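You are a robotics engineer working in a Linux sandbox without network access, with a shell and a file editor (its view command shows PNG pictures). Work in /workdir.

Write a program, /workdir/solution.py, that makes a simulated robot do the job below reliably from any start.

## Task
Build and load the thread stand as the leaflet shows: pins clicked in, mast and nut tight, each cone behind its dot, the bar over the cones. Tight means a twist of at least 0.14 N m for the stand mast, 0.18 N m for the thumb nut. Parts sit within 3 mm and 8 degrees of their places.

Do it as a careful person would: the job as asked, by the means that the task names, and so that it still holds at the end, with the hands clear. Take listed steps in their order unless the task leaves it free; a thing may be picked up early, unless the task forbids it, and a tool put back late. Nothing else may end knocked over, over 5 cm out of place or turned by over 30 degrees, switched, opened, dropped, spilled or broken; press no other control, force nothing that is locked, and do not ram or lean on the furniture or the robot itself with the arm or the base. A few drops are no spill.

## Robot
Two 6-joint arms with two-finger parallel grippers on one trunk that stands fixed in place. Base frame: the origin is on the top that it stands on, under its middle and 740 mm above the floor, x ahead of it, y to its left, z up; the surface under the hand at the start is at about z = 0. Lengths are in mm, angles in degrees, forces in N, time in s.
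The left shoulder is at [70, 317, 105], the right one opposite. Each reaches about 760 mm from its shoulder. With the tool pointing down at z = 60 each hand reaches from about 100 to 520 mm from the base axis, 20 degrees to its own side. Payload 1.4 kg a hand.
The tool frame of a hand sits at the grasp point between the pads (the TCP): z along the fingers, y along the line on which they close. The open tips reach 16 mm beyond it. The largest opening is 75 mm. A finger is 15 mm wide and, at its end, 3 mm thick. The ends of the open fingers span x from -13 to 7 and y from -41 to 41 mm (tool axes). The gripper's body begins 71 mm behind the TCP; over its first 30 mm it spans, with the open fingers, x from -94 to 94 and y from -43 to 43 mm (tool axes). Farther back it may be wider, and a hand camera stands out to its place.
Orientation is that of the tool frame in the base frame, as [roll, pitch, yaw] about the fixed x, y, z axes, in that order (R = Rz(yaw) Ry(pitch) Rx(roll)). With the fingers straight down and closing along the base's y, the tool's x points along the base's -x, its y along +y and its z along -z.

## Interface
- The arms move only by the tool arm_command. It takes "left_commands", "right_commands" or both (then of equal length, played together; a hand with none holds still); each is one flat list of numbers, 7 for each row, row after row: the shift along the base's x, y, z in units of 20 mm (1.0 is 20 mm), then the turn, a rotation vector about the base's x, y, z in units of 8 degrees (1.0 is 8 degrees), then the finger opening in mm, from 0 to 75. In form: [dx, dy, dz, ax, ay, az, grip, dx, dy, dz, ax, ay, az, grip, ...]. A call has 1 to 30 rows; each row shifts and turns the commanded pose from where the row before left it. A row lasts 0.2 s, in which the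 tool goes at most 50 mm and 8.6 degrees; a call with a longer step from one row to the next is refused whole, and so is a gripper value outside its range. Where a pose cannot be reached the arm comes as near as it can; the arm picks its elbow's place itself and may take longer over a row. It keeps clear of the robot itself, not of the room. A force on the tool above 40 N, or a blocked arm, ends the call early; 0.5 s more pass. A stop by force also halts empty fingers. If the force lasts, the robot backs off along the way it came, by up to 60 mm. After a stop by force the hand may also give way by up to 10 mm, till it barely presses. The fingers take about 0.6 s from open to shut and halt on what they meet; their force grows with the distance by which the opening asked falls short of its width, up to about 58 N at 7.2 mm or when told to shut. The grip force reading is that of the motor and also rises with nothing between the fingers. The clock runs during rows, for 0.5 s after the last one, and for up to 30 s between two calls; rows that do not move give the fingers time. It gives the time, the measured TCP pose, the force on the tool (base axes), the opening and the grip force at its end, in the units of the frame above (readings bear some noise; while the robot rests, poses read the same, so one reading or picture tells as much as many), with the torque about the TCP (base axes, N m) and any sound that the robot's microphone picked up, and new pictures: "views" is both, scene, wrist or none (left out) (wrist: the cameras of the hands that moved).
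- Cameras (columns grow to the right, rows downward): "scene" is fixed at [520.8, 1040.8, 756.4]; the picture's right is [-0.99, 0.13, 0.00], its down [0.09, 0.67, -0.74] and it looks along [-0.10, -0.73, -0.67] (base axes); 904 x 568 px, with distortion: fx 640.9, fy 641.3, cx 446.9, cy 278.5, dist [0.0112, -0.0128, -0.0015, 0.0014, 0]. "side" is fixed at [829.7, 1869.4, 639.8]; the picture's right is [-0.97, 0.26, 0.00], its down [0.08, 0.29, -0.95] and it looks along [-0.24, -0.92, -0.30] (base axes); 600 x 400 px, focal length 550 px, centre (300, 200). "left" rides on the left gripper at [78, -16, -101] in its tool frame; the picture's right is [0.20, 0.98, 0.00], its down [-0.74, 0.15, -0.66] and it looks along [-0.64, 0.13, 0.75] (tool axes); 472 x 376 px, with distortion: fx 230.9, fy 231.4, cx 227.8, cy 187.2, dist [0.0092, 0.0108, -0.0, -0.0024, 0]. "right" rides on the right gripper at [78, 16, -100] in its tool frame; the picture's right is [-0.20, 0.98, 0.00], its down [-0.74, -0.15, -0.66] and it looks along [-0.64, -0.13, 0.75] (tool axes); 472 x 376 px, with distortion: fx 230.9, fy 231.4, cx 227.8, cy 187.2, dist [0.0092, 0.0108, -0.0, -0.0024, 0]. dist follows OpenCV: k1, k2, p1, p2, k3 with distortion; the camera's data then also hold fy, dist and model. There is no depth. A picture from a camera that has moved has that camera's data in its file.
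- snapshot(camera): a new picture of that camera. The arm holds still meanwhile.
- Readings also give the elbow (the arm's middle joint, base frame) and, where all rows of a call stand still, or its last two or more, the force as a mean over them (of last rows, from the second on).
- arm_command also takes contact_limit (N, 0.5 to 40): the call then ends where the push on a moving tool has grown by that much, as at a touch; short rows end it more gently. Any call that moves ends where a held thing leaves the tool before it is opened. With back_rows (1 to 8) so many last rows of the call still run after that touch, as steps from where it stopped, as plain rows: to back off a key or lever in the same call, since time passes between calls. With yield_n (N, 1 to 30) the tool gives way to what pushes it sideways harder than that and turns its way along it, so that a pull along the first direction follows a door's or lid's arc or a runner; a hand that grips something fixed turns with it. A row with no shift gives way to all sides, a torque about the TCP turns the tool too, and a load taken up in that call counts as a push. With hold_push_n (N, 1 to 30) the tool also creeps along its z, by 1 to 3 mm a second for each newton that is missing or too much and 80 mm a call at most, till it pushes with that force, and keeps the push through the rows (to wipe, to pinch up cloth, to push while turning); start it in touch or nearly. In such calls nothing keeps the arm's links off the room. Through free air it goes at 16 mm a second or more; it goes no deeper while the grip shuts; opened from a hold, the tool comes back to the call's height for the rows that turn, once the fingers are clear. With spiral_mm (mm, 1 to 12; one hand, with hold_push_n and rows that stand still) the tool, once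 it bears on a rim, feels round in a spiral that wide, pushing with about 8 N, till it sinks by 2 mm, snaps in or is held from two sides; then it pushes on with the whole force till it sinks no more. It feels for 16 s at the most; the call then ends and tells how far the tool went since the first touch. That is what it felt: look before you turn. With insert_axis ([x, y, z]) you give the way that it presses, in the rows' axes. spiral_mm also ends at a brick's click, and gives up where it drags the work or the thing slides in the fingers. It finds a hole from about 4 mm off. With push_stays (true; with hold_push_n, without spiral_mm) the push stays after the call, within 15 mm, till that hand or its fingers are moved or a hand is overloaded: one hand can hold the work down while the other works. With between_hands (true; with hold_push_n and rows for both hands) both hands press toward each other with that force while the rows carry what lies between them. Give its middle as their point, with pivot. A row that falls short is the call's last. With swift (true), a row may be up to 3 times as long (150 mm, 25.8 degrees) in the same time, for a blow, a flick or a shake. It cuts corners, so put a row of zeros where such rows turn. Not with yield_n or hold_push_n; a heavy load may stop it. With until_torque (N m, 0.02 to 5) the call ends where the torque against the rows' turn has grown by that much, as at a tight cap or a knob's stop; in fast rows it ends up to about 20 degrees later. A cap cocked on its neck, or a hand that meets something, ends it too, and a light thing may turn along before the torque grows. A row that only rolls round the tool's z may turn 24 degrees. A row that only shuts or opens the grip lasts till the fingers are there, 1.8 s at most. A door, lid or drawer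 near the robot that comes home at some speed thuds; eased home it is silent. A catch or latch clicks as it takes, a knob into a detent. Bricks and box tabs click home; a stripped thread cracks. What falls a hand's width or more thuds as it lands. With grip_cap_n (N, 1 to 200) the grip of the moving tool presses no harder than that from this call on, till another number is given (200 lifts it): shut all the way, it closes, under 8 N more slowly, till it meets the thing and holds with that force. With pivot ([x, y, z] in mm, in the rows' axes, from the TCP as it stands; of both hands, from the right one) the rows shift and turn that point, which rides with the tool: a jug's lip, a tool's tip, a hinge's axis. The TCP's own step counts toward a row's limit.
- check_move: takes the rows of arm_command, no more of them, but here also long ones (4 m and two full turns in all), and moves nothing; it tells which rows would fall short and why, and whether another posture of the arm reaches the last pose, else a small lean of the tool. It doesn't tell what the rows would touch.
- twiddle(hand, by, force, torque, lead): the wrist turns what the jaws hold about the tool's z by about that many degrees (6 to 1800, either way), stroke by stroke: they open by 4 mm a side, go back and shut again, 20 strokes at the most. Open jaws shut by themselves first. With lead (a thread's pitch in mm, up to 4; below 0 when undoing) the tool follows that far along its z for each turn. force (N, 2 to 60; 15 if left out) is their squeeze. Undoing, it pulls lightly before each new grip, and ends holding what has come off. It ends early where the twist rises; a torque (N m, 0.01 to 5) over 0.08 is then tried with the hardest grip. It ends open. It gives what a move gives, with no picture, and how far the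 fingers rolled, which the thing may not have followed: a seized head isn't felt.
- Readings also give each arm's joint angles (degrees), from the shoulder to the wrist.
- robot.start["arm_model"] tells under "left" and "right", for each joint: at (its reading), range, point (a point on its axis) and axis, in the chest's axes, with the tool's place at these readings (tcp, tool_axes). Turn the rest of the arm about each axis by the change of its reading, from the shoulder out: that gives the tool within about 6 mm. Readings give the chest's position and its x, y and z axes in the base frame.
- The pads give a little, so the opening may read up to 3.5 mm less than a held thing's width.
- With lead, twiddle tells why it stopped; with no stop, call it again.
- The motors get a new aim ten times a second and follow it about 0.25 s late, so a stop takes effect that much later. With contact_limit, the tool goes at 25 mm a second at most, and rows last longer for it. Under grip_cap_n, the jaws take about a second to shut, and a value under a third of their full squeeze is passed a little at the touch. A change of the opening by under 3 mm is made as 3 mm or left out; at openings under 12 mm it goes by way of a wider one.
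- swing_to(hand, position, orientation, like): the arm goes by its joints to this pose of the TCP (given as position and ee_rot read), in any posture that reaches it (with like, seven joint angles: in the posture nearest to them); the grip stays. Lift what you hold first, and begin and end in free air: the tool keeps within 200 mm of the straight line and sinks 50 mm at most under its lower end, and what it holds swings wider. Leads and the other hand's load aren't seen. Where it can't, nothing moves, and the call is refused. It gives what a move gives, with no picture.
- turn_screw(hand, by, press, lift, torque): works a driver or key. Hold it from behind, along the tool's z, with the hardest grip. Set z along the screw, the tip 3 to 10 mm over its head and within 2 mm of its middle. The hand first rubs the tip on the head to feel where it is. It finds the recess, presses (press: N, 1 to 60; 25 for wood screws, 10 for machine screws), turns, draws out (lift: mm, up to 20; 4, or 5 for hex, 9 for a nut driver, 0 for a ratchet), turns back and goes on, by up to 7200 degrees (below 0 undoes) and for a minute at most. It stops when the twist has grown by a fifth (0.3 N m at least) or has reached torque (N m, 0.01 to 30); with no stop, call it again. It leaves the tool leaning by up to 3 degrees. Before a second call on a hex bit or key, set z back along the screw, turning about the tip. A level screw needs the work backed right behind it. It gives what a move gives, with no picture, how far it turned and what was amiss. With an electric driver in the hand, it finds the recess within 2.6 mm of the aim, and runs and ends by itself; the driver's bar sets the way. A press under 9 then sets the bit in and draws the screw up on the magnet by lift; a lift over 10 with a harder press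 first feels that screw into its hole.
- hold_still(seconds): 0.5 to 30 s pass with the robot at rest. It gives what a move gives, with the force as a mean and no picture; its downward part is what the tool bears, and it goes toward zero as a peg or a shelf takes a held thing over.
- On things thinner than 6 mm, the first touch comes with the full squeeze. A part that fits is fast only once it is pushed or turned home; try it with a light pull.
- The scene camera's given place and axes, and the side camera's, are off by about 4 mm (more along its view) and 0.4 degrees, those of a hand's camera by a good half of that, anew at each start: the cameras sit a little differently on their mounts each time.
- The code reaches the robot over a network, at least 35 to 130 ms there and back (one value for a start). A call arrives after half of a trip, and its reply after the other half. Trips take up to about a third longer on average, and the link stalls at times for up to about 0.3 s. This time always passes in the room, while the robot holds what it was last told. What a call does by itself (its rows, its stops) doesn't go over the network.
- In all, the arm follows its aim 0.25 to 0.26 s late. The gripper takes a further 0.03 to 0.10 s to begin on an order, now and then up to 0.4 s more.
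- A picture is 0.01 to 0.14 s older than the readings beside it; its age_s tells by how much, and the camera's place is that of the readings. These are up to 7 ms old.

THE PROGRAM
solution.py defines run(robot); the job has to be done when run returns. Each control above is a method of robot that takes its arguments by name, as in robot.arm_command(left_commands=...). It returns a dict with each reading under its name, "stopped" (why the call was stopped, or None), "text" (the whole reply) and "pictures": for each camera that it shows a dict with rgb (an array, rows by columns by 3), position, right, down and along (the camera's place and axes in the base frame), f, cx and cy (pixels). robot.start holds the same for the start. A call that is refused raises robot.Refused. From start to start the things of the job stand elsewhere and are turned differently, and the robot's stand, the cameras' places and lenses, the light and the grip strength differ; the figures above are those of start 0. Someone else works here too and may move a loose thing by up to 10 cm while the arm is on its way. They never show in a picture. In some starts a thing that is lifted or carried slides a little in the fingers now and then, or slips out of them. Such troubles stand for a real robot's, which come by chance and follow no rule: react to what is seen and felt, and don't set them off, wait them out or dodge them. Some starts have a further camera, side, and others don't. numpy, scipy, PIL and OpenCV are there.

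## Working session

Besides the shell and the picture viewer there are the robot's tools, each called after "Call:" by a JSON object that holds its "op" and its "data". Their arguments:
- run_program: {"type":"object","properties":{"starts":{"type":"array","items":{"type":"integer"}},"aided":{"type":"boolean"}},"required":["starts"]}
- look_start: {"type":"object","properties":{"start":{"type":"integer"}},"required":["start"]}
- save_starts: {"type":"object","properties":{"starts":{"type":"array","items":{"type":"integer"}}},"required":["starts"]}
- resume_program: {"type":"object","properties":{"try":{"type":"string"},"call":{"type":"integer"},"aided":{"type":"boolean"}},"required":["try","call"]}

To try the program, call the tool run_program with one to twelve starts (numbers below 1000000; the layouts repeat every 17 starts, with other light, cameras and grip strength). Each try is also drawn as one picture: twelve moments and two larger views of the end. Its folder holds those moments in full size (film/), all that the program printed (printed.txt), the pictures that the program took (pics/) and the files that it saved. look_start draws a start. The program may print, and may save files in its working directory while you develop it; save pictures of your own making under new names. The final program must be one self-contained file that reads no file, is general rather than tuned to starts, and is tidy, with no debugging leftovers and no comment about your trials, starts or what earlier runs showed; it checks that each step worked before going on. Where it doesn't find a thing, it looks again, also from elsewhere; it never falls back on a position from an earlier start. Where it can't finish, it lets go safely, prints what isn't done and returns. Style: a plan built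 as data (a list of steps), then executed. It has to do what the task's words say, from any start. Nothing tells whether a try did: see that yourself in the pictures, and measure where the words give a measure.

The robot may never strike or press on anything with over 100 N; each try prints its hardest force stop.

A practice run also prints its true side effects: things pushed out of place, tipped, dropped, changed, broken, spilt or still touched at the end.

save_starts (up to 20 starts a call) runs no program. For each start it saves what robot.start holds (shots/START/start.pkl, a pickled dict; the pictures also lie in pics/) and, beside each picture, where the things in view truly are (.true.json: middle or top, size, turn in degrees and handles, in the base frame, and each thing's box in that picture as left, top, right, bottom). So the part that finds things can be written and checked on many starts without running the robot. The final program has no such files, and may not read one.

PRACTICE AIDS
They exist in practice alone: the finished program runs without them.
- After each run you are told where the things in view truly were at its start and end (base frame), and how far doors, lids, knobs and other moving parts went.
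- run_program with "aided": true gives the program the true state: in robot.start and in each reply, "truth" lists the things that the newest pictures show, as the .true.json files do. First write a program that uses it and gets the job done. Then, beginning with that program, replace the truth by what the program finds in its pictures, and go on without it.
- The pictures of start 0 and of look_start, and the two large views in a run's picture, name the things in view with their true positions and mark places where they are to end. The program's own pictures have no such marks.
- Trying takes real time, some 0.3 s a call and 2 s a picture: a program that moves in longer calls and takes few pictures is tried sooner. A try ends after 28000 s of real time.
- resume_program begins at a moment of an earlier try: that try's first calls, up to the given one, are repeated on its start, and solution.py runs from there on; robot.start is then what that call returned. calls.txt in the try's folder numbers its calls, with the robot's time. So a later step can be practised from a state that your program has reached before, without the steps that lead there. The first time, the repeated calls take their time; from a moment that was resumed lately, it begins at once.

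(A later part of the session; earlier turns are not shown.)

```bash
cd /workdir && ls && ls dev dev/src tmp | head -120 && wc -l dev/src/*.py && cat dev/build.py && cat dev/log.py
```

```text
dev
pics
runs
shots
solution.py
start0
tmp
dev:
base.py
build.py
cam.py
ed.py
eng0.py
exp1.py
exp2.py
fake.py
kin0.py
log.py
mont.py
ortho.py
ov.py
platefit.py
plot.py
rp.py
shapefit.py
sol.py
src
tw.py
vt.py

dev/src:
00_head.py
10_kin.py
20_shapes.py
30_belief.py
40_vision.py
45_find.py
50_world.py
60_move.py
65_survey.py
70_grasp.py
80_hands.py
85_fasten.py
90_plan.py

tmp:
G.json
bund.pkl
cam0.pkl
cam1.pkl
cam14.pkl
cam15.pkl
cam2.pkl
cam4.pkl
cam6.pkl
cam8.pkl
cam9.pkl
e1.py
e10.py
e2.py
e3.py
e4.py
e5.py
e6.py
e7.py
e8.py
e9.py
fing.py
grid0.png
grid1.png
grid2.png
grid3.png
grid4.png
leaf.png
log.pkl
lst.py
m.png
o1
o1.txt
o2
o2.txt
plates.pkl
poses.pkl
scene0.png
scene1.png
scene10.png
scene11.png
scene12.png
scene13.png
scene14.png
scene15.png
scene16.png
scene2.png
scene3.png
scene4.png
scene5.png
scene6.png
scene7.png
scene8.png
scene9.png
t.py
t1.py
t10.py
t11.py
t12.py
t13.py
t14.py
t15.py
t16.py
t17.py
t18.py
t19.py
t2.py
t20.py
t21.py
t22.py
t23.py
t24.py
t3.py
t4.py
t5.py
t6.py
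t7.py
t8.py
t9.py
  105 dev/src/00_head.py
  128 dev/src/10_kin.py
  175 dev/src/20_shapes.py
  190 dev/src/30_belief.py
  267 dev/src/40_vision.py
   99 dev/src/45_find.py
  192 dev/src/50_world.py
  276 dev/src/60_move.py
   82 dev/src/65_survey.py
  156 dev/src/70_grasp.py
  131 dev/src/80_hands.py
   62 dev/src/85_fasten.py
   86 dev/src/90_plan.py
 1949 total
"""build.py [experiment.py [checkpoint file]] | final"""
import glob,sys,re
src=''.join(open(f).read() for f in sorted(glob.glob('/workdir/dev/src/*.py')))
log=open('/workdir/dev/log.py').read()
open('/workdir/dev/sol.py','w').write(src+log)
if sys.argv[1:]==['final']:
    open('/workdir/solution.py','w').write(''.join(l for l in src.splitlines(True) if not l.rstrip().endswith('# DBG')).rstrip()+'\n')
elif len(sys.argv)>1:
    state=''
    if len(sys.argv)>2: state=f"STATE_N={re.search(r'cp(\d+)',sys.argv[2])[1]}\nSTATE='{open(sys.argv[2]).read()}'\n"
    open('/workdir/solution.py','w').write(src+log+open(sys.argv[1]).read()+state)


import pickle, time, io, base64, zlib
np.set_printoptions(precision=2,suppress=True,linewidth=200)
LOG=None
def fmt(a):
    if isinstance(a,View): return ' '.join(f'{t.kind[:3]}{n}/{s:.1f}' for t,(n,s) in a.support.items() if n>12)
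    if isinstance(a,float): return '%.2f'%a
    if isinstance(a,np.ndarray) and a.shape==(4,4): return 'P'+fmt(a[:3,3])+fmt(rotvec(a[:3,:3])/DEG)
    if isinstance(a,np.ndarray): return '['+' '.join('%.2f'%x for x in a.ravel())+']'
    return str(a)
def note(*a):
    if LOG is None: return
    LOG.txt.write(f'#{LOG.n} t{LOG.t:.0f} '+' '.join(map(fmt,a))+'\n');LOG.txt.flush()
    if isinstance(a[0],str) and a[0]=='look' and LOG.w is not None:
        pickle.dump((LOG.n,a[1],a[2].pose(),[(t.kind,t.colour,t.pose()) for t in LOG.w.things]),LOG.bel);LOG.bel.flush()
class Log:
    def __init__(s,robot,n=0):
        global LOG;LOG=s
        s.r=robot;s.start=robot.start;s.Refused=robot.Refused;s.f=open('log.pkl','wb');s.n=n;s.t=0;s.w=None
        s.txt=open('notes.txt','w');s.bel=open('belief.pkl','wb')
        pickle.dump(('start',{},robot.start,n),s.f)
    def __getattr__(s,name):
        def f(**k):
            r=getattr(s.r,name)(**k);s.n+=1;s.t=r.get('t',s.t);s.last=r
            pickle.dump((name,k,r,s.n),s.f);s.f.flush()
            extra=[l for l in r.get('text','').split('\n') if l.strip() and not re.match(r'(t:|left_|right_|chest|(left|right) joints allow)',l)]
            if name!='snapshot' and (r.get('stopped') or extra): note('  REPLY',name,r.get('stopped'),extra)
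            return r
        return f
class _P(pickle.Pickler):
    def persistent_id(s,o):
        if isinstance(o,type) and globals().get(o.__name__) is o and o.__name__!='Rotation': return o.__name__
        if o is LOG: return 'LOG'
class _U(pickle.Unpickler):
    def persistent_load(s,n): return globals()[n]
def checkpoint(w,**extra):
    b=io.BytesIO();_P(b).dump((w,extra));open(f'cp{LOG.n}.txt','w').write(base64.b64encode(zlib.compress(b.getvalue())).decode());note('CHECKPOINT',LOG.n)
def restore(robot):
    Log(robot,STATE_N);w,extra=_U(io.BytesIO(zlib.decompress(base64.b64decode(STATE)))).load();LOG.w=w
    for t in w.things:
        t.shape=cone_shape(t.colour) if t.kind=='cone' else plate_shape(w.dots) if t.kind=='plate' else SHAPES[t.kind]
    return w,extra
def status(w,arm,tag=''):
    T,P,A=[x[0] for x in forward(arm.side,arm.q)];tau=np.cross(A,T[:3,3]-P)@arm.force/1000+A@arm.torque
    rel=inv(w.plate.pose())@arm.held.pose() if arm.held else inv(w.plate.pose())@arm.tool.pose()
    note(tag,'foot',rel[:3,3],'axis',rel[:2,2]/DEG,'lag',arm.aim-arm.q,'F',arm.force,'T',arm.torque,'gap',arm.gap,'plate',w.plate.at()[:2],bearing(w.plate.pose()[:3,0]))
```

```bash
cd /workdir && cat dev/src/00_head.py dev/src/10_kin.py dev/src/20_shapes.py
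```

```text
"""Build and load the thread stand as its leaflet shows.

One Kalman filter holds the places of all things and the errors of the arms and cameras; it is
updated by fitting the outlines of the things to every picture. The plan is a list of steps. Each
step picks a part, carries it on a collision-free path, homes in by sight, fits it and checks it.
Lengths are in mm, angles in degrees (rotation vectors in radians), forces in N.
"""
import itertools
import re
from dataclasses import dataclass

import cv2
import numpy as np
from scipy.sparse.csgraph import dijkstra
from scipy.spatial.distance import cdist
from scipy.spatial.transform import Rotation

UP = np.array([0.0, 0.0, 1.0])
DEG = np.pi / 180


class Trouble(Exception):
    """A part of a step did not work out."""


class Astray(Trouble):
    """A thing is not where it was believed to be."""

    def __init__(self, thing):
        super().__init__(f"the {thing.name} is not where it was")
        self.thing = thing


# ---------------------------------------------------------------- rigid motions

def rot(vector):
    return cv2.Rodrigues(np.array(vector, float))[0]


def rotvec(R):
    return Rotation.from_matrix(R).as_rotvec()


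def norm(v):
    return np.linalg.norm(v, axis=-1)


def unit(v):
    return v / (norm(v)[..., None] + 1e-12)


def pose(p=(0, 0, 0), R=None, yaw=0.0):
    T = np.eye(4)
    T[:3, :3] = rot(UP * yaw * DEG) if R is None else R
    T[:3, 3] = p
    return T


def inv(T):
    return pose(-T[:3, :3].T @ T[:3, 3], T[:3, :3].T)


def carry(T, points):
    return np.asarray(points, float) @ T[:3, :3].T + T[:3, 3]


def shifted(T, by):
    return pose(T[:3, 3] + by, T[:3, :3])


def turned(T, vector, about):
    R = rot(vector)
    return pose(about + R @ (T[:3, 3] - about), R @ T[:3, :3])


def blend(A, B, t):
    turn = rot(t * rotvec(B[:3, :3] @ A[:3, :3].T))
    return pose(A[:3, 3] + t * (B[:3, 3] - A[:3, 3]), turn @ A[:3, :3])


def angle_between(A, B):
    return norm(rotvec(B[:3, :3] @ A[:3, :3].T)) / DEG


def bearing(v):
    return np.arctan2(v[1], v[0]) / DEG


def towards(heading):
    return np.array([np.cos(heading * DEG), np.sin(heading * DEG), 0.0])


def wrap(angle, period=360):
    return (angle + period / 2) % period - period / 2


def tilt_of(T):
    return np.arccos(np.clip(T[2, 2], -1, 1)) / DEG


def tool_pose(p, heading, pitch):
    """The fingers close along a level line and lean from straight down towards the heading."""
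    return pose(p, rot(UP * heading * DEG) @ rot((0, -pitch * DEG, 0)) @ np.diag([-1.0, 1, -1]))


# ---------------------------------------------------------------- the robot's build

SIGN = {"left": 1.0, "right": -1.0}
JOINT_LOW = np.array([-148.0, -88, 14, -88, 2, -118])
JOINT_HIGH = np.array([173.0, 118, 175, 88, 178, 118])
UPPER_ARM, FOREARM, FOREARM_DROP, WRIST, HAND, HAND_OFFSET = 264.0, 245.0, 60.0, 74.0, 166.3, 44.0
OPEN, LINK_BALLS = 75.0, 14
STIFFNESS = np.array([80, 80, 80, 10, 10, 10]) * DEG  # of the joints, in N m per degree
FRICTION_LAG = np.array([0.3, 0.58, 0.6, 0.55, 0.42, 0.38])


def arm_base(side):
    return np.array([60.0, 300 * SIGN[side], 105.0])


def forward(side, q):
    """Tool poses, and a point on and the direction of each joint's axis, for rows of angles."""
    s = SIGN[side]
    q = np.atleast_2d(q)[:, :, None] * DEG
    out = np.cos(q[:, 0]) * [1, 0, 0] - s * np.sin(q[:, 0]) * [0, 1, 0]
    across = np.cross(UP, out)

    def leaning(angle):
        return np.sin(angle) * out + np.cos(angle) * UP

    base = np.broadcast_to(arm_base(side), out.shape)
    shoulder = base + 20 * out
    elbow = shoulder + UPPER_ARM * leaning(q[:, 1])
    bend = q[:, 1] + q[:, 2]
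    wrist = elbow + FOREARM * leaning(bend) - FOREARM_DROP * leaning(bend + np.pi / 2)
    link, side_axis = leaning(bend + q[:, 3]), leaning(bend + q[:, 3] + np.pi / 2)
    knuckle = wrist + WRIST * link
    z = np.sin(q[:, 4]) * link - s * np.cos(q[:, 4]) * across
    x = np.cos(q[:, 5]) * side_axis - s * np.sin(q[:, 5]) * np.cross(z, side_axis)
    T = np.zeros((len(q), 4, 4))
    T[:, :3] = np.stack([x, np.cross(z, x), z, knuckle + HAND * z + HAND_OFFSET * x], -1)
    T[:, 3, 3] = 1
    points = np.stack([base, shoulder, elbow, wrist, knuckle, knuckle], 1)
    axes = np.stack([-s * UP + 0 * out, across, across, across, -s * side_axis, -s * z], 1)
    return T, points, axes


def inverse(side, T):
    """Joint angles for tool poses, elbow up; NaN where the arm is too short."""
    s = SIGN[side]
    T = np.reshape(T, (-1, 4, 4))
    x, z = T[:, :3, 0], T[:, :3, 2]
    knuckle = T[:, :3, 3] - HAND_OFFSET * x - HAND * z - arm_base(side)
    out = unit(knuckle * [1, 1, 0])
    across = np.cross(UP, out)
    sideways = (z * across).sum(1)
    link = unit(z - sideways[:, None] * across)
    wrist = knuckle - WRIST * link
    r, h = (wrist * out).sum(1) - 20, wrist[:, 2]
    lower = np.hypot(FOREARM, FOREARM_DROP)
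    c = (r * r + h * h - UPPER_ARM ** 2 - lower ** 2) / (2 * UPPER_ARM * lower)
    bend = np.arccos(np.where(np.abs(c) <= 1, c, np.nan))
    q2 = np.arctan2(r, h) - np.arctan2(lower * np.sin(bend), UPPER_ARM + lower * c)
    q3 = bend + np.arctan2(FOREARM_DROP, FOREARM)
    q4 = wrap(np.arctan2((link * out).sum(1), link[:, 2]) - q2 - q3, 2 * np.pi)
    side_axis = np.cross(across, link)
    q6 = -s * np.arctan2((x * np.cross(z, side_axis)).sum(1), (x * side_axis).sum(1))
    q1 = -s * np.arctan2(out[:, 1], out[:, 0])
    return np.stack([q1, q2, q3, q4, np.arccos(np.clip(-s * sideways, -1, 1)), q6], 1) / DEG


def joint_margin(q):
    return np.nan_to_num(np.minimum(q - JOINT_LOW, JOINT_HIGH - q).min(-1), nan=-99.0)


def ball_chain(a, b, radius, count):
    return [(*p, radius) for p in np.linspace(a, b, count)]


def hand_balls(side, gap):
    """Balls (x, y, z, radius) that fill the hand, in its tool frame."""
    balls = []
    for z, far, thick in ((15, -8, 4), (9, -13, 4), (2, -19, 5), (-6, -26, 6.5), (-15, -34, 9),
                          (-27, -45, 14), (-41, -58, 20), (-58, -80, 25)):
        r = thick / 2
        for y in (-gap / 2 - r, gap / 2 + r):
            balls += ball_chain((5 - r, y, z), (far + r, y, z), r, 2 + int((5 - far) / (thick + 7)))
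    for y in (-34, -11, 11, 34):
        balls += ball_chain((-10, y, -84), (-78, y, -84), 16, 4)
    balls += ball_chain((-44, 0, -112), (-44, 0, -170), 34, 3)
    balls += ball_chain((0, 4, -140), (66, 14, -116), 10, 5) + [(86, 17, -109, 20)]
    return np.array(balls) * [1, -SIGN[side], 1, 1]


def link_balls(points, axes, side):
    """Balls that fill wrist, forearm, elbow and upper arm, for rows of postures."""
    _, shoulder, elbow, wrist, knuckle, _ = np.moveaxis(points, 1, 0)
    balls = [(knuckle - 52 * -SIGN[side] * axes[:, 4], 40), (knuckle, 36), (wrist, 42)]
    crest = elbow + FOREARM_DROP * unit(np.cross(wrist - elbow, axes[:, 2]))
    balls += [(wrist + t * (crest - wrist), 36) for t in (0.2, 0.4, 0.6, 0.8)]
    balls += [(crest, 48), (elbow, 56)]
    balls += [(elbow + t * (shoulder - elbow), 42) for t in (0.2, 0.4, 0.6, 0.8, 1)]
    return np.stack([np.c_[c, np.full(len(c), r)] for c, r in balls], 1)


def foot_balls(side):
    x, y, _ = arm_base(side)
    return np.array(ball_chain((x, y, 15), (x, y, 60), 44, 2))


POLE_BALLS = np.array(ball_chain((0, 0, 15), (0, 0, 60), 52, 2)
                      + ball_chain((0, 0, 100), (-165, 0, 620), 32, 13))

# Edges of a finger that the hand's camera sees against the background, from end to end, with the
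# finger to their right; y counts outward from its pad.
FINGER_EDGES = (((-16.0, 0.2, 5), (-45.9, 2.1, -28)), ((5.0, 7.0, -7), (5.1, 3.5, 13)),
                ((5.2, 22.1, -46), (5.2, 10.0, -17)))


def hand_outlines(side, gap):
    """Corner points of the convex pieces of the hand that block its own camera's view."""
    pieces = [[(x, y, z) for x, z in ((-45, -72), (-8, -72), (0, -112)) for y in (-47, 47)],
              [(4, y - gap / 2, z) for y in (-25, 36) for z in (-60, -68)]
              + [(-45, y - gap / 2, -68) for y in (-25, 36)]]
    for finger in (-1, 1):
        tip = [(5, 0, 18), (5, 3, 18), (-5, 0, 18), (-5, 3, 18)]
        waist = [(5, 0, -11), (5, 7.5, -11), (-30, 1, -11), (-30, 7.5, -11)]
        root = [(5, 3, -65), (5, 25, -52), (5, 25, -65), (-75, 4, -60), (-58, 25, -60)]
        for piece in (tip + waist, waist + root):
            pieces.append([(x, finger * (gap / 2 + y), z) for x, y, z in piece])
    return [np.array(piece, float) * [1, -SIGN[side], 1] for piece in pieces]


# ---------------------------------------------------------------- the shapes of the things

# Weights of red, green and blue by which a thing of that tone stands out from what lies round it.
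CONTRAST = {None: (0, 0, 0), "white": (0.35, 0.15, 0.5), "dark": (-0.6, -0.4, 0),
            "mint": (-1, 0.5, 0.5), "red": (0.8, -0.8, 0), "green": (-0.5, 1, -0.5),
            "blue": (-0.7, 0, 0.7), "yellow": (0.3, 0.4, -0.7), "pink": (0.5, -1, 0.5)}
THREAD_COLOURS = ("yellow", "green", "red", "blue")


class Shape:
    """Upright round bodies (x, y, [(radius, z), ...], tone), rims on level faces
    (x, y, z, radius, tone inside) and slabs (half x, half y, low z, high z, tone)."""

    def __init__(self, bodies=(), rims=(), slabs=()):
        self.bodies, self.rims, self.slabs = bodies, rims, slabs
        self.drums = np.array([(x, y, z0, z1, r0, r1) for x, y, profile, _ in bodies
                               for (r0, z0), (r1, z1) in zip(profile, profile[1:]) if z1 > z0],
                              float).reshape(-1, 6)
        self.height = max([*self.drums[:, 3], *(slab[3] for slab in slabs)])
        self.radius = max([*(norm(self.drums[:, :2]) + self.drums[:, 4:].max(1)),
                           *(np.hypot(*slab[:2]) for slab in slabs)])
        ring = np.array([towards(a) for a in range(0, 360, 30)])
        self.hulls = [np.vstack([(x, y, z0) + r0 * ring, (x, y, z1) + r1 * ring])
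                      for x, y, z0, z1, r0, r1 in self.drums]
        self.hulls += [np.array(list(itertools.product((-hx, hx), (-hy, hy), (low, high))))
                       for hx, hy, low, high, _ in slabs]

    def outline(self, eye, step):
        """Rows of (point, tangent, outward direction, contrast, is-contour) as seen from eye."""
        rows = []

        def add(points, tangent, outward, tone, contour):
            rows.append(np.hstack([np.broadcast_to(a, (len(points), np.shape(a)[-1])) for a in
                                   (points, tangent, outward, CONTRAST[tone], [contour])]))

        def circle(x, y, z, r):
            count = max(12, int(2 * np.pi * r / step))
            a = np.arange(count) * 2 * np.pi / count
            radial = np.c_[np.cos(a), np.sin(a), 0 * a]
            return (x, y, z) + r * radial, np.cross(UP, radial), radial

        def line(a, b):
            count = max(1, int(norm(b - a) / step))
            return a + (np.arange(count)[:, None] + 0.5) / count * (b - a), unit(b - a)

        for x, y, profile, tone in self.bodies:
            corners = np.array([(0, profile[0][1]), *profile, (0, profile[-1][1])], float)
            faces = unit(np.diff(corners, axis=0)[:, ::-1] * [1, -1])
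            for (r, z), below, above in zip(profile, faces, faces[1:]):
                if below[0] * above[1] - below[1] * above[0] <= 0:
                    continue
                points, tangent, radial = circle(x, y, z, r)
                front = [((eye - points) * (f[0] * radial + f[1] * UP)).sum(1) > 0
                         for f in (below, above)]
                middle = unit(below + above)
                k = front[0] != front[1]
                add(points[k], tangent[k], middle[0] * radial[k] + middle[1] * UP, tone, 1)
                if tone is None and below @ above < 0.5:
                    k = front[0] & front[1]
                    add(points[k], tangent[k], radial[k], None, 0)
            for (r0, z0), (r1, z1) in zip(profile, profile[1:]):
                away = eye - (x, y, 0)
                ratio = (r0 + (r1 - r0) * (eye[2] - z0) / max(z1 - z0, 1e-6)) / norm(away[:2])
                if z1 - z0 < 1 or abs(ratio) >= 1:
                    continue
                for sense in (-1, 1):
                    radial = towards(bearing(away) + sense * np.arccos(ratio) / DEG)
                    add(*line((x, y, z0) + r0 * radial, (x, y, z1) + r1 * radial), radial, tone, 1)
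        for x, y, z, r, tone in self.rims:
            if eye[2] > z:
                add(*circle(x, y, z, r), tone, 0)
        for hx, hy, low, high, tone in self.slabs:
            for out, reach, half in (((1, 0, 0), hx, hy), ((-1, 0, 0), hx, hy),
                                     ((0, 1, 0), hy, hx), ((0, -1, 0), hy, hx)):
                out = np.array(out, float)
                z = low if eye @ out > reach else high
                middle, along = reach * out + z * UP, (half - 3) * np.cross(UP, out)
                add(*line(middle - along, middle + along), out + (UP if z == high else -UP), tone, 1)
        return np.vstack(rows)

    def blocks(self, start, end):
        """Which of the straight lines from start to end run through the shape."""
        way = end - start
        way = np.where(np.abs(way) < 1e-9, 1e-9, way)
        hit = np.zeros(len(start), bool)
        for hx, hy, low, high, _ in self.slabs:
            a = ([0.3 - hx, 0.3 - hy, low + 0.3] - start) / way
            b = ([hx - 0.3, hy - 0.3, high - 0.3] - start) / way
            hit |= np.minimum(a, b).max(1).clip(0) < np.maximum(a, b).min(1).clip(None, 1)
        x, y, z0, z1, r0, r1 = self.drums.T[:, :, None]
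        a, b = (z0 + 0.05 - start[:, 2]) / way[:, 2], (z1 - 0.05 - start[:, 2]) / way[:, 2]
        first, last = np.minimum(a, b).clip(0), np.maximum(a, b).clip(None, 1)
        slope = (r1 - r0) / (z1 - z0)
        px, py = start[:, 0] - x, start[:, 1] - y
        r, dr = r0 - 0.3 + slope * (start[:, 2] - z0), slope * way[:, 2]
        square = way[:, 0] ** 2 + way[:, 1] ** 2 - dr ** 2
        linear = px * way[:, 0] + py * way[:, 1] - r * dr
        nearest = np.clip(-linear / np.maximum(square, 1e-9), first, last)
        inside = np.min([(square * t + 2 * linear) * t for t in (first, nearest, last)], 0)
        return hit | ((first < last) & (inside + px ** 2 + py ** 2 - r ** 2 < 0)).any(0)

    def distance(self, points):
        """How far points lie from the shape; below zero inside it."""
        gaps = [np.stack([np.abs(points[:, 0]) - hx, np.abs(points[:, 1]) - hy,
                          np.maximum(low - points[:, 2], points[:, 2] - high)])
                for hx, hy, low, high, _ in self.slabs]
        for x, y, z0, z1, r0, r1 in self.drums:
            r = r0 + (r1 - r0) * np.clip((points[:, 2] - z0) / (z1 - z0), 0, 1)
            gaps.append(np.stack([np.hypot(points[:, 0] - x, points[:, 1] - y) - r,
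                                  np.maximum(z0 - points[:, 2], points[:, 2] - z1)]))
        return np.min([np.sqrt((g.clip(0) ** 2).sum(0)) + g.max(0).clip(None, 0) for g in gaps], 0)

    def balls(self):
        """Balls (x, y, z, radius) along the shape's surface."""
        balls = []
        for x, y, z0, z1, r0, r1 in self.drums:
            size = min(r0, r1, 8, (z1 - z0) / 2)
            for t in np.linspace(0, 1, 1 + int((z1 - z0) / 12)):
                ring = r0 + t * (r1 - r0) - size
                centre = (x, y, z0 + size + t * (z1 - z0 - 2 * size))
                balls += [(*centre + ring * towards(a), size)
                          for a in range(0, 360, 45 if ring > 5 else 120 if ring > 1 else 360)]
        for hx, hy, low, high, _ in self.slabs:
            r = (high - low) / 2
            for x in (r - hx, hx - r):
                balls += ball_chain((x, r - hy, low + r), (x, hy - r, low + r), r, int(hy / 7))
        return np.array(balls)


def rod(radius, low, high, tone=None, at=(0, 0)):
    return (*at, [(radius, low), (radius, high)], tone)


# The plate's x runs from the dots to the sockets, its y along their row.
ROW_X, DOT_X, RING_X, PLATE_TOP, BOSS_TOP, STUD_TOP = 18.0, -43.8, -36.5, 15.8, 29.7, 42.0
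STATIONS = (135.1, 58.0, -58.0, -135.1)
RACK_MAST, RACK_PINS, RACK_FLOOR, RACK_TOP = -100.3, (-44.2, 3.8, 51.8, 99.8), 10.0, 25.8
PIN_LENGTH, MAST_SHOULDER, MAST_LENGTH = 82.0, 165.0, 185.0


def plate_shape(dots=(None,) * 4):
    return Shape(
        [rod(13, PLATE_TOP, BOSS_TOP - 0.2, at=(ROW_X, y)) for y in STATIONS]
        + [rod(11.5, PLATE_TOP, BOSS_TOP, at=(ROW_X, 0)), rod(3, BOSS_TOP, STUD_TOP, at=(ROW_X, 0)),
           rod(22.3, PLATE_TOP, 23, at=(RING_X, 0))],
        [(ROW_X, y, BOSS_TOP - 0.2, 6.2, "dark") for y in STATIONS]
        + [(DOT_X, y, PLATE_TOP, 8.8, tone) for y, tone in zip(STATIONS, dots)],
        [(62, 174.6, 3.6, PLATE_TOP - 1.4, "mint")])


def cone_shape(colour):
    return Shape([(0, 0, [(27.8, 6), (20.4, 100)], colour), rod(13.5, 100, 108, "white")],
                 [(0, 0, 108, 10.3, "dark")])


SHAPES = {
    "plate": plate_shape(),
    "rack": Shape([rod(12.4, RACK_FLOOR, RACK_TOP, at=(0, y)) for y in (RACK_MAST, *RACK_PINS)],
                  [(0, y, RACK_TOP, 7.6, "dark") for y in RACK_PINS]
                  + [(0, RACK_MAST, RACK_TOP, 9.8, "dark")], [(24.3, 124.7, 0, 9.5, None)]),
    "easel": Shape(slabs=[(60, 208, 0, 115, None)]),
    "leaflet": Shape(slabs=[(150, 208, -3, 0, "white")]),
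    "mast": Shape([rod(8, 0, MAST_SHOULDER), rod(12, 120.8, 146.8, "dark"),
                   rod(2.7, MAST_SHOULDER, MAST_LENGTH)]),
    "pin": Shape([(0, 0, [(6, 0), (6, 76), (3.5, PIN_LENGTH)], None)]),
    "holder": Shape([(0, 0, [(27.9, 0), (27.9, 4), (17.5, 4), (14.8, 35.8), (12.2, 40)], "white")],
                    [(0, 0, 40, 6.1, "dark")]),
    "bar": Shape(rims=[(0, 0, 10, 3.5, "dark")] + [(0, y, 10, 4.7, "dark") for y in STATIONS],
                 slabs=[(11, 150, 0, 10, "white")]),
    "nut": Shape([rod(14.5, 3, 18, "dark")], [(0, 0, 18, 3.5, "dark")]),
    "cushion": Shape([rod(19, 0, 21, "white"),
                      (0, 0, [(18.6, 21), (17.2, 24), (14, 28), (8.6, 31.5), (2, 33)], "pink")]),
}
```

```bash
cd /workdir && cat dev/src/30_belief.py dev/src/40_vision.py
```

```text
# ---------------------------------------------------------------- what is known, and how well

class Belief:
    """The joint covariance of all frames' errors."""

    def __init__(self):
        self.cov = np.zeros((0, 0))
        self.frames = []

    def admit(self, frame, sigma):
        start = len(self.cov)
        self.cov = np.pad(self.cov, (0, len(sigma)))
        frame.index = np.arange(start, len(self.cov))
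        self.frames.append(frame)
        self.reset(frame.index, sigma)

    def reset(self, index, sigma):
        self.cov[index] = 0
        self.cov[:, index] = 0
        self.loosen(index, sigma)

    def loosen(self, index, sigma):
        self.cov[index, index] += np.square(sigma)

    def nudge(self, change):
        for frame in self.frames:
            if change[frame.index].any():
                frame.nudge(change[frame.index])

    def observe(self, slopes, miss, sigma):
        """Learn that slopes @ errors equals miss."""
        slopes = np.atleast_2d(slopes)
        gain = self.cov @ slopes.T @ np.linalg.inv(
            slopes @ self.cov @ slopes.T + np.eye(len(slopes)) * np.square(sigma))
        self.cov = self.cov - gain @ slopes @ self.cov
        self.nudge(gain @ np.atleast_1d(miss))

    def drop_last(self):
        start = self.frames.pop().index[0]
        self.cov = self.cov[:start, :start]

    def save(self):
        return self.cov.copy(), [frame.value.copy() for frame in self.frames]

    def restore(self, saved):
        self.cov = saved[0].copy()
        for frame, value in zip(self.frames, saved[1]):
            frame.value = value.copy()


def spread(xy=0.0, z=0.0, tilt=0.0, yaw=0.0):
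    return np.array([xy, xy, z, tilt * DEG, tilt * DEG, yaw * DEG])


def twists_at(twists, point):
    """Twists with their shift taken at a point instead of the origin."""
    return np.vstack([twists[:3] - np.cross(point, twists[3:].T).T, twists[3:]])


class Frame:
    """An uncertain pose relative to a parent frame (None: the robot's base frame)."""

    def __init__(self, belief, parent, value, sigma):
        self.belief, self.parent, self.value = belief, parent, value
        belief.admit(self, sigma)

    def pose(self):
        return self.parent.pose() @ self.value if self.parent else self.value

    def at(self, point=(0, 0, 0)):
        return carry(self.pose(), point)

    def nudge(self, change):
        self.value = self.value @ pose(change[:3], rot(change[3:]))

    def twists(self):
        """How each error moves this frame: rows of shift at the base's origin, then of turn."""
        out = self.parent.twists() if self.parent else np.zeros((6, len(self.belief.cov)))
        T = self.pose()
        out[:3, self.index[:3]] = out[3:, self.index[3:]] = T[:3, :3]
        out[:3, self.index[3:]] = np.cross(T[:3, 3], T[:3, :3].T).T
        return out


class Fixed:
    """A pose that is taken as sure relative to a frame."""

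    def __init__(self, parent, T):
        self.parent, self.value, self.twists = parent, inv(parent.pose()) @ T, parent.twists

    def pose(self):
        return self.parent.pose() @ self.value


class Joints:
    """An arm's read angles, put right by a lasting offset and a changing play in each joint and by
    an error of its base. The errors cancel at the TCP in the posture in which it was zeroed."""

    OFFSET = np.array([0.5, 0.6, 0.9, 3.0, 1.4, 2.6])
    PLAY = np.array([0.15, 0.15, 0.2, 0.3, 0.3, 0.25])
    ZEROED = np.array([0.5, 25, 74, 82, 90, 0.5])

    def __init__(self, belief, side):
        self.belief, self.side, self.q, self.value = belief, side, self.ZEROED, np.zeros(12)
        self.base = Frame(belief, None, pose(), spread(60, 60, 0.7, 0.05))
        self.cached = (None, None)
        belief.admit(self, np.r_[self.OFFSET, self.PLAY])
        belief.observe(twists_at(self.twists(), self.pose()[:3, 3])[:3], np.zeros(3), 1.5)

    def update(self, q):
        """Take a new reading; the play is forgotten as far as the joints have moved."""
        keep = np.exp(-(np.abs(q - self.q) + 0.1 * norm(q - self.q)) / 2) * 0.97
        play, cov = self.index[6:], self.belief.cov
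        self.value[6:] *= keep
        cov[play] *= keep[:, None]
        cov[:, play] *= keep
        self.belief.loosen(play, self.PLAY * np.sqrt(1 - keep ** 2))
        self.q = q

    def error(self):
        return self.value[:6] + self.value[6:]

    def solved(self):
        q = self.q + self.error()
        if not np.array_equal(q, self.cached[0]):
            self.cached = q, [a[0] for a in forward(self.side, q)]
        return self.cached[1]

    def pose(self):
        return self.base.value @ self.solved()[0]

    def nudge(self, change):
        self.value = self.value + change

    def twists(self):
        _, points, axes = self.solved()
        points, axes = carry(self.base.value, points), axes @ self.base.value[:3, :3].T
        out = self.base.twists()
        out[:, self.index] = np.tile(np.c_[np.cross(points, axes), axes].T * DEG, 2)
        return out


class Thing(Frame):
    """A thing on the table, on another thing or in a hand; its origin is the middle of its foot."""

    def __init__(self, belief, kind, parent, value, sigma, colour=None):
        super().__init__(belief, parent, value, sigma)
        self.kind, self.colour = kind, colour
        self.name = f"{colour} {kind}" if colour else kind
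        self.shape = cone_shape(colour) if kind == "cone" else SHAPES[kind]

    def put(self, parent, value, sigma):
        """Forget the thing's place and give it a new one."""
        self.parent, self.value = parent, value
        self.belief.reset(self.index, sigma)

    def hand_over(self, parent):
        """From now on the thing rides with another frame; what is known of its place is kept."""
        T = self.pose()
        twists = twists_at(self.twists() - parent.twists(), T[:3, 3])
        change = np.eye(len(self.belief.cov))
        change[self.index] = np.vstack([T[:3, :3].T @ twists[:3], T[:3, :3].T @ twists[3:]])
        self.belief.cov = change @ self.belief.cov @ change.T
        self.parent, self.value = parent, inv(parent.pose()) @ T

    def rides_on(self, other):
        return self.parent is other or isinstance(self.parent, Thing) and self.parent.rides_on(other)

    def outline(self, eye, step):
        return self.shape.outline(eye, step)


class Fingers:
    """The open fingers as a mark by which a hand's camera finds its place on the hand."""

    shape = None

    def __init__(self, tool, gap):
        self.pose, self.twists, self.gap = tool.pose, tool.twists, gap

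    def outline(self, eye, step):
        rows = []
        for finger, (a, b) in itertools.product((-1, 1), FINGER_EDGES):
            points = (np.linspace(a, b, 16) + (0, self.gap / 2, 0)) * (1, finger, 1)
            tangent = unit(points[-1] - points[0])
            outward = finger * unit(np.cross(points[0] - eye, tangent))
            rows += [np.r_[p, tangent, outward, CONTRAST["dark"], 0] for p in points]
        return np.array(rows)


# ---------------------------------------------------------------- seeing

WOOD = np.array([128.0, 95.0, 65.0])
HUES = [("wood", 0.28, -0.35), ("wood", 0.19, -0.2), ("grey", 0, 0), ("grey", 0.07, -0.17),
        ("mint", -0.22, -0.06), ("yellow", 0.15, -1.2), ("green", -0.8, -0.7), ("red", 1.3, 0),
        ("blue", -0.5, 0.6), ("blue", -0.25, 0.4), ("pink", 0.65, 0.22)]
TONES = ["wood", "grey", "white", "dark", "mint", "pink", *THREAD_COLOURS]


def camera_pose(picture):
    u, _, vt = np.linalg.svd(np.array([picture[k] for k in ("right", "down", "along")], float).T)
    return pose(picture["position"], u @ vt)


class View:
    """A picture, with the frame of its camera and what blocks its sight."""

    def __init__(self, picture, camera, balls):
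        self.camera, self.balls = camera, balls
        self.focal = np.array([picture["f"], picture.get("fy", picture["f"])])
        self.centre = np.array([picture["cx"], picture["cy"]])
        self.lens = np.array(picture.get("dist", np.zeros(5)), float)
        self.image = cv2.GaussianBlur(picture["rgb"].astype(np.float32), (0, 0), 0.7)
        self.size = np.array(self.image.shape[1::-1])
        self.covered = np.zeros(self.image.shape[:2], np.uint8)
        self.labels, self.maps, self.support = None, {}, {}

    def pose(self):
        return self.camera.pose()

    def pixels(self, local):
        depth = np.maximum(local[..., 2], 1.0)
        x, y = local[..., 0] / depth, local[..., 1] / depth
        r2 = np.minimum(x * x + y * y, 4)
        k1, k2, p1, p2, k3 = self.lens
        grow = 1 + r2 * (k1 + r2 * (k2 + r2 * k3)) + 2 * (p1 * y + p2 * x)
        return np.stack([x * grow + p2 * r2, y * grow + p1 * r2], -1) * self.focal + self.centre

    def project(self, points):
        return self.pixels(carry(inv(self.pose()), points))

    def silhouette(self, pieces):
        """The mask of the convex hulls of sets of points, with a rim."""
        mask, to_local = np.zeros(self.image.shape[:2], np.uint8), inv(self.pose())
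        for piece in pieces:
            local = carry(to_local, piece)
            if (local[:, 2] > 1).any():
                corners = self.pixels(local).clip(-3000, 3000).round().astype(np.int32)
                cv2.fillConvexPoly(mask, cv2.convexHull(corners), 1)
        return cv2.dilate(mask, np.ones((7, 7), np.uint8))

    def lookup(self, array, uv):
        u, v = np.moveaxis(np.clip(uv + 0.5, 0, self.size - 1).astype(int), -1, 0)
        return array[v, u]

    def inside(self, uv):
        return ((uv > 3) & (uv < self.size - 4)).all(-1)

    def behind_robot(self, points):
        eye = self.pose()[:3, 3]
        centres, rays = self.balls[:, :3] - eye, unit(points - eye)
        along = rays @ centres.T
        miss = (centres ** 2).sum(1) - along ** 2
        return ((miss < self.balls[:, 3] ** 2) & (along > 0)
                & (along < norm(points - eye)[:, None])).any(1)

    def hidden(self, things=()):
        """The mask of all that the robot and the given things hide."""
        mask = self.covered | self.silhouette(carry(thing.pose(), piece) for thing in things
                                              for piece in thing.shape.hulls)
        local = carry(inv(self.pose()), self.balls[:, :3])
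        for uv, depth, radius in zip(self.pixels(local), local[:, 2], self.balls[:, 3]):
            if depth > 2 * radius:
                cv2.circle(mask, uv.clip(-4000, 4000).astype(int).tolist(),
                           int(self.focal[0] * (radius + 3) / depth), 1, -1)
        return mask

    def balance(self, gain):
        """Bring the table's wood to its usual colour; returns the gain, for views without wood."""
        x, y = np.meshgrid(np.arange(100, 620, 8.0), np.arange(-500, 500, 8.0))
        uv = self.project(np.c_[x.ravel(), y.ravel(), 0 * x.ravel()])
        r, g, b = colours = self.lookup(self.image, uv[self.inside(uv)]).T
        wood = (r > 1.14 * g) & (r < 1.8 * g) & (g > 1.14 * b) & (g < 2.2 * b)
        if wood.sum() > 150:
            gain = WOOD / np.median(colours[:, wood], 1)
        self.image *= gain.astype(np.float32)
        return gain

    def tones(self):
        """Each pixel's index in TONES."""
        if self.labels is None:
            r, g, b = np.moveaxis(np.log(self.image + 8), -1, 0)
            nearest = np.argmin([(r - g - x) ** 2 + (b - g - y) ** 2 for _, x, y in HUES], 0)
            self.labels = np.array([TONES.index(hue[0]) for hue in HUES], np.int8)[nearest]
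            level, grey = self.image.max(2), self.labels == TONES.index("grey")
            self.labels[grey & (level > 125)] = TONES.index("white")
            self.labels[grey & (level < 85) | (level < 35)] = TONES.index("dark")
        return self.labels

    def wood_edges(self):
        """How much of an edge there is at each pixel, away from the coloured and white things."""
        if "edges" not in self.maps:
            level = np.log(self.image.mean(2) + 8)
            slope = np.hypot(cv2.Sobel(level, -1, 1, 0), cv2.Sobel(level, -1, 0, 1))
            gaudy = ~np.isin(self.tones(), [TONES.index(t) for t in ("wood", "grey", "dark")])
            gaudy = cv2.morphologyEx(gaudy.astype(np.uint8), cv2.MORPH_OPEN, np.ones((4, 4)))
            slope[cv2.dilate(gaudy, np.ones((7, 7))) > 0] = 0.1
            self.maps["edges"] = cv2.GaussianBlur(slope.clip(0, 0.5), (0, 0), 1)
        return self.maps["edges"]


def strength(difference, contrast):
    """How well colour steps from outside to inside an edge agree with its tone."""
    signed = (difference * contrast).sum(-1)
    return np.where(contrast.any(-1), signed, norm(difference) * 0.8)


class Edges:
    """The outline points of a group of things that a view shows."""

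    def __init__(self, view, group, others):
        self.view, self.group = view, group
        eye = view.pose()[:3, 3]
        rows, owner = [], []
        for k, thing in enumerate(group):
            T = thing.pose()
            local_eye = carry(inv(T), eye)
            found = thing.outline(local_eye, 4 * max(norm(local_eye), 110) / view.focal[0])
            if thing.shape:
                near = found[:, :3] + 1.2 * unit(found[:, 6:9])
                far = near + 60 * unit(near - local_eye)
                found = found[(found[:, 12] == 0) | ~thing.shape.blocks(near, far)
                              | ~found[:, 9:12].any(1)]
            points = carry(T, found[:, :3])
            uv = view.project(points)
            keep = view.inside(uv) & ((points - eye) @ view.pose()[:3, 2] > 20)
            if thing.shape:
                keep &= (view.lookup(view.covered, uv) == 0) & ~view.behind_robot(points)
            rows.append(np.c_[found, points, found[:, 3:6] @ T[:3, :3].T,
                              found[:, 6:9] @ T[:3, :3].T][keep])
            owner += [k] * keep.sum()
        rows, owner = np.vstack(rows), np.array(owner, int)
        for thing in others:
            if len(rows):
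                to_local = inv(thing.pose())
                free = ~thing.shape.blocks(carry(to_local, rows[:, 13:16]), carry(to_local, eye))
                rows, owner = rows[free], owner[free]
        self.local, self.contrast, self.owner = rows[:, :3], rows[:, 9:12], owner
        points = rows[:, 13:16]
        uv = view.project(points)
        self.normal = unit(view.project(points + 0.1 * rows[:, 16:19]) - uv)[:, ::-1] * [1, -1]
        outward = view.project(points + 0.1 * rows[:, 19:22]) - uv
        self.normal *= np.where((outward * self.normal).sum(1) < 0, -1, 1)[:, None]

    def __len__(self):
        return len(self.owner)

    def points(self):
        poses = np.array([thing.pose() for thing in self.group])[self.owner]
        return np.einsum("nij,nj->ni", poses[:, :3, :3], self.local) + poses[:, :3, 3]

    def slopes(self):
        """How each point's pixel moves with each error of the belief."""
        view, points = self.view, self.points()
        T = view.pose()
        local = carry(inv(T), points)
        by_point = (T[:3, :2].T - (local[:, :2] / local[:, 2:])[:, :, None] * T[:3, 2]) \
            * (view.focal / local[:, 2:])[:, :, None]
        by_twist = np.concatenate([by_point, np.cross(points[:, None], by_point)], 2)
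        own = view.camera.twists()
        out = np.zeros((len(self), 2, own.shape[1]))
        for k, thing in enumerate(self.group):
            out[self.owner == k] = by_twist[self.owner == k] @ (thing.twists() - own)
        return out

    def agreement(self, uv, width, pick=slice(None)):
        """The share of the points that lie on a fitting colour step, for trial sets of pixels."""
        step = width * self.normal[pick]
        difference = (self.view.lookup(self.view.image, uv - step)
                      - self.view.lookup(self.view.image, uv + step))
        return np.clip(strength(difference, self.contrast[pick]) / 45, -0.3, 1).mean(-1)

    def search(self, reach):
        """The picture's edge next to each point: its pixel, its offset and a weight."""
        uv = self.view.project(self.points())
        s = np.arange(-reach - 1, reach + 1.01, 0.5)
        line = (uv[:, None] + s[:, None] * self.normal[:, None]).astype(np.float32)
        colours = cv2.remap(self.view.image, line, None, cv2.INTER_CUBIC,
                            borderMode=cv2.BORDER_REPLICATE)
        g = strength(colours[:, :-2] - colours[:, 2:], self.contrast[:, None])
        peak = (g[:, 1:-1] >= g[:, 2:]) & (g[:, 1:-1] > g[:, :-2]) & (g[:, 1:-1] > 2.5)
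        merit = peak * np.sqrt(g[:, 1:-1].clip(0)) * np.exp(-(s[2:-2] / reach) ** 2)
        best, row = merit.argmax(1), np.arange(len(uv))
        a, b, c = (g[row, best + k] for k in range(3))
        offset = s[best + 2] + np.clip(0.25 * (a - c) / np.minimum(a - 2 * b + c, -1e-6), -0.3, 0.3)
        weight = np.clip(b / 12, 0, 1) * (merit.max(1) > 0)
        return uv + offset[:, None] * self.normal, offset, weight

    def support(self):
        """For each thing of the group: its number of points, and the share that lie on edges."""
        if not len(self):
            return [(0, 0.0)] * len(self.group)
        _, offset, weight = self.search(2)
        good = (np.abs(offset) < 1.1) & (weight > 0.3)
        return [(int((self.owner == k).sum()), good[self.owner == k].sum()
                 / max((self.owner == k).sum(), 1)) for k in range(len(self.group))]


def rough_fit(edges, cov, limit):
    """Try the errors that move the outline most on a grid; returns the best, and the grid's step."""
    pick = slice(None, None, max(1, len(edges) // 200))
    slopes = edges.slopes()[pick]
    values, vectors = np.linalg.eigh(cov)
    root = vectors * np.sqrt(values.clip(0))
    across = np.einsum("nk,nkj->nj", edges.normal[pick], slopes) @ root
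    values, vectors = np.linalg.eigh(across.T @ across / len(across))
    sizes, modes = np.sqrt(values[:-5:-1].clip(1e-9)), root @ vectors[:, :-5:-1]
    reach, step = np.minimum(3 * sizes, limit), 1.2
    while np.prod(2 * (reach / step).astype(int) + 1) > 4000:
        step *= 1.15
    grid = np.array(list(itertools.product(*(np.arange(-n, n + 1) for n in
                                             (reach / step).astype(int))))) * step / sizes
    uv = edges.view.project(edges.points()[pick]) + np.einsum("nkj,hj->hnk", slopes @ modes, grid)
    merit = edges.agreement(uv, 0.6 + 0.8 * step, pick) - 0.008 * (grid ** 2).sum(1)
    return modes @ grid[merit.argmax()], step


def fit(belief, view, group, others, needed=0.5, leeway=1000.0):
    """Update the belief from the group's outline in a view, if enough of it lies on edges.
    The outline is sought within leeway mm. Returns each thing's number of visible outline points and
    the share of them on edges."""
    edges = Edges(view, group, others)
    if len(edges) < 15:
        return [(0, 0.0)] * len(group)
    saved, cov = belief.save(), belief.cov
    total, step = np.zeros(len(cov)), np.inf
    limit = leeway * view.focal[0] / np.median(norm(edges.points() - view.pose()[:3, 3]))
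    for _ in range(3):
        if step > 2 and len(edges) >= 15:
            change, step = rough_fit(edges, cov, min(limit, 2.5 * step))
            belief.nudge(change)
            total += change
            edges = Edges(view, group, others)
    for k, reach in enumerate((5, 4, 3, 2.5, 2, 1.5)):
        if len(edges) < 15:
            belief.restore(saved)
            return [(0, 0.0)] * len(group)
        target, _, weight = edges.search(reach)
        H = np.einsum("nk,nkj->nj", edges.normal, edges.slopes())
        miss = ((target - view.project(edges.points())) * edges.normal).sum(1)
        change = np.zeros(len(cov))
        for _ in range(3):
            weighted = H.T * weight / (1 + ((miss - H @ change) / (0.3 * reach)) ** 2)
            gain = cov @ np.linalg.inv(np.eye(len(cov)) + weighted @ H @ cov)
            change = gain @ (weighted @ (miss + H @ total)) - total
        belief.nudge(change)
        total += change
        if k in (1, 3):
            edges = Edges(view, group, others)
    support = edges.support()
    if sum(n * share for n, share in support) < needed * len(edges):
        belief.restore(saved)
    else:
        belief.cov = (gain + gain.T) / 2
    return support
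```

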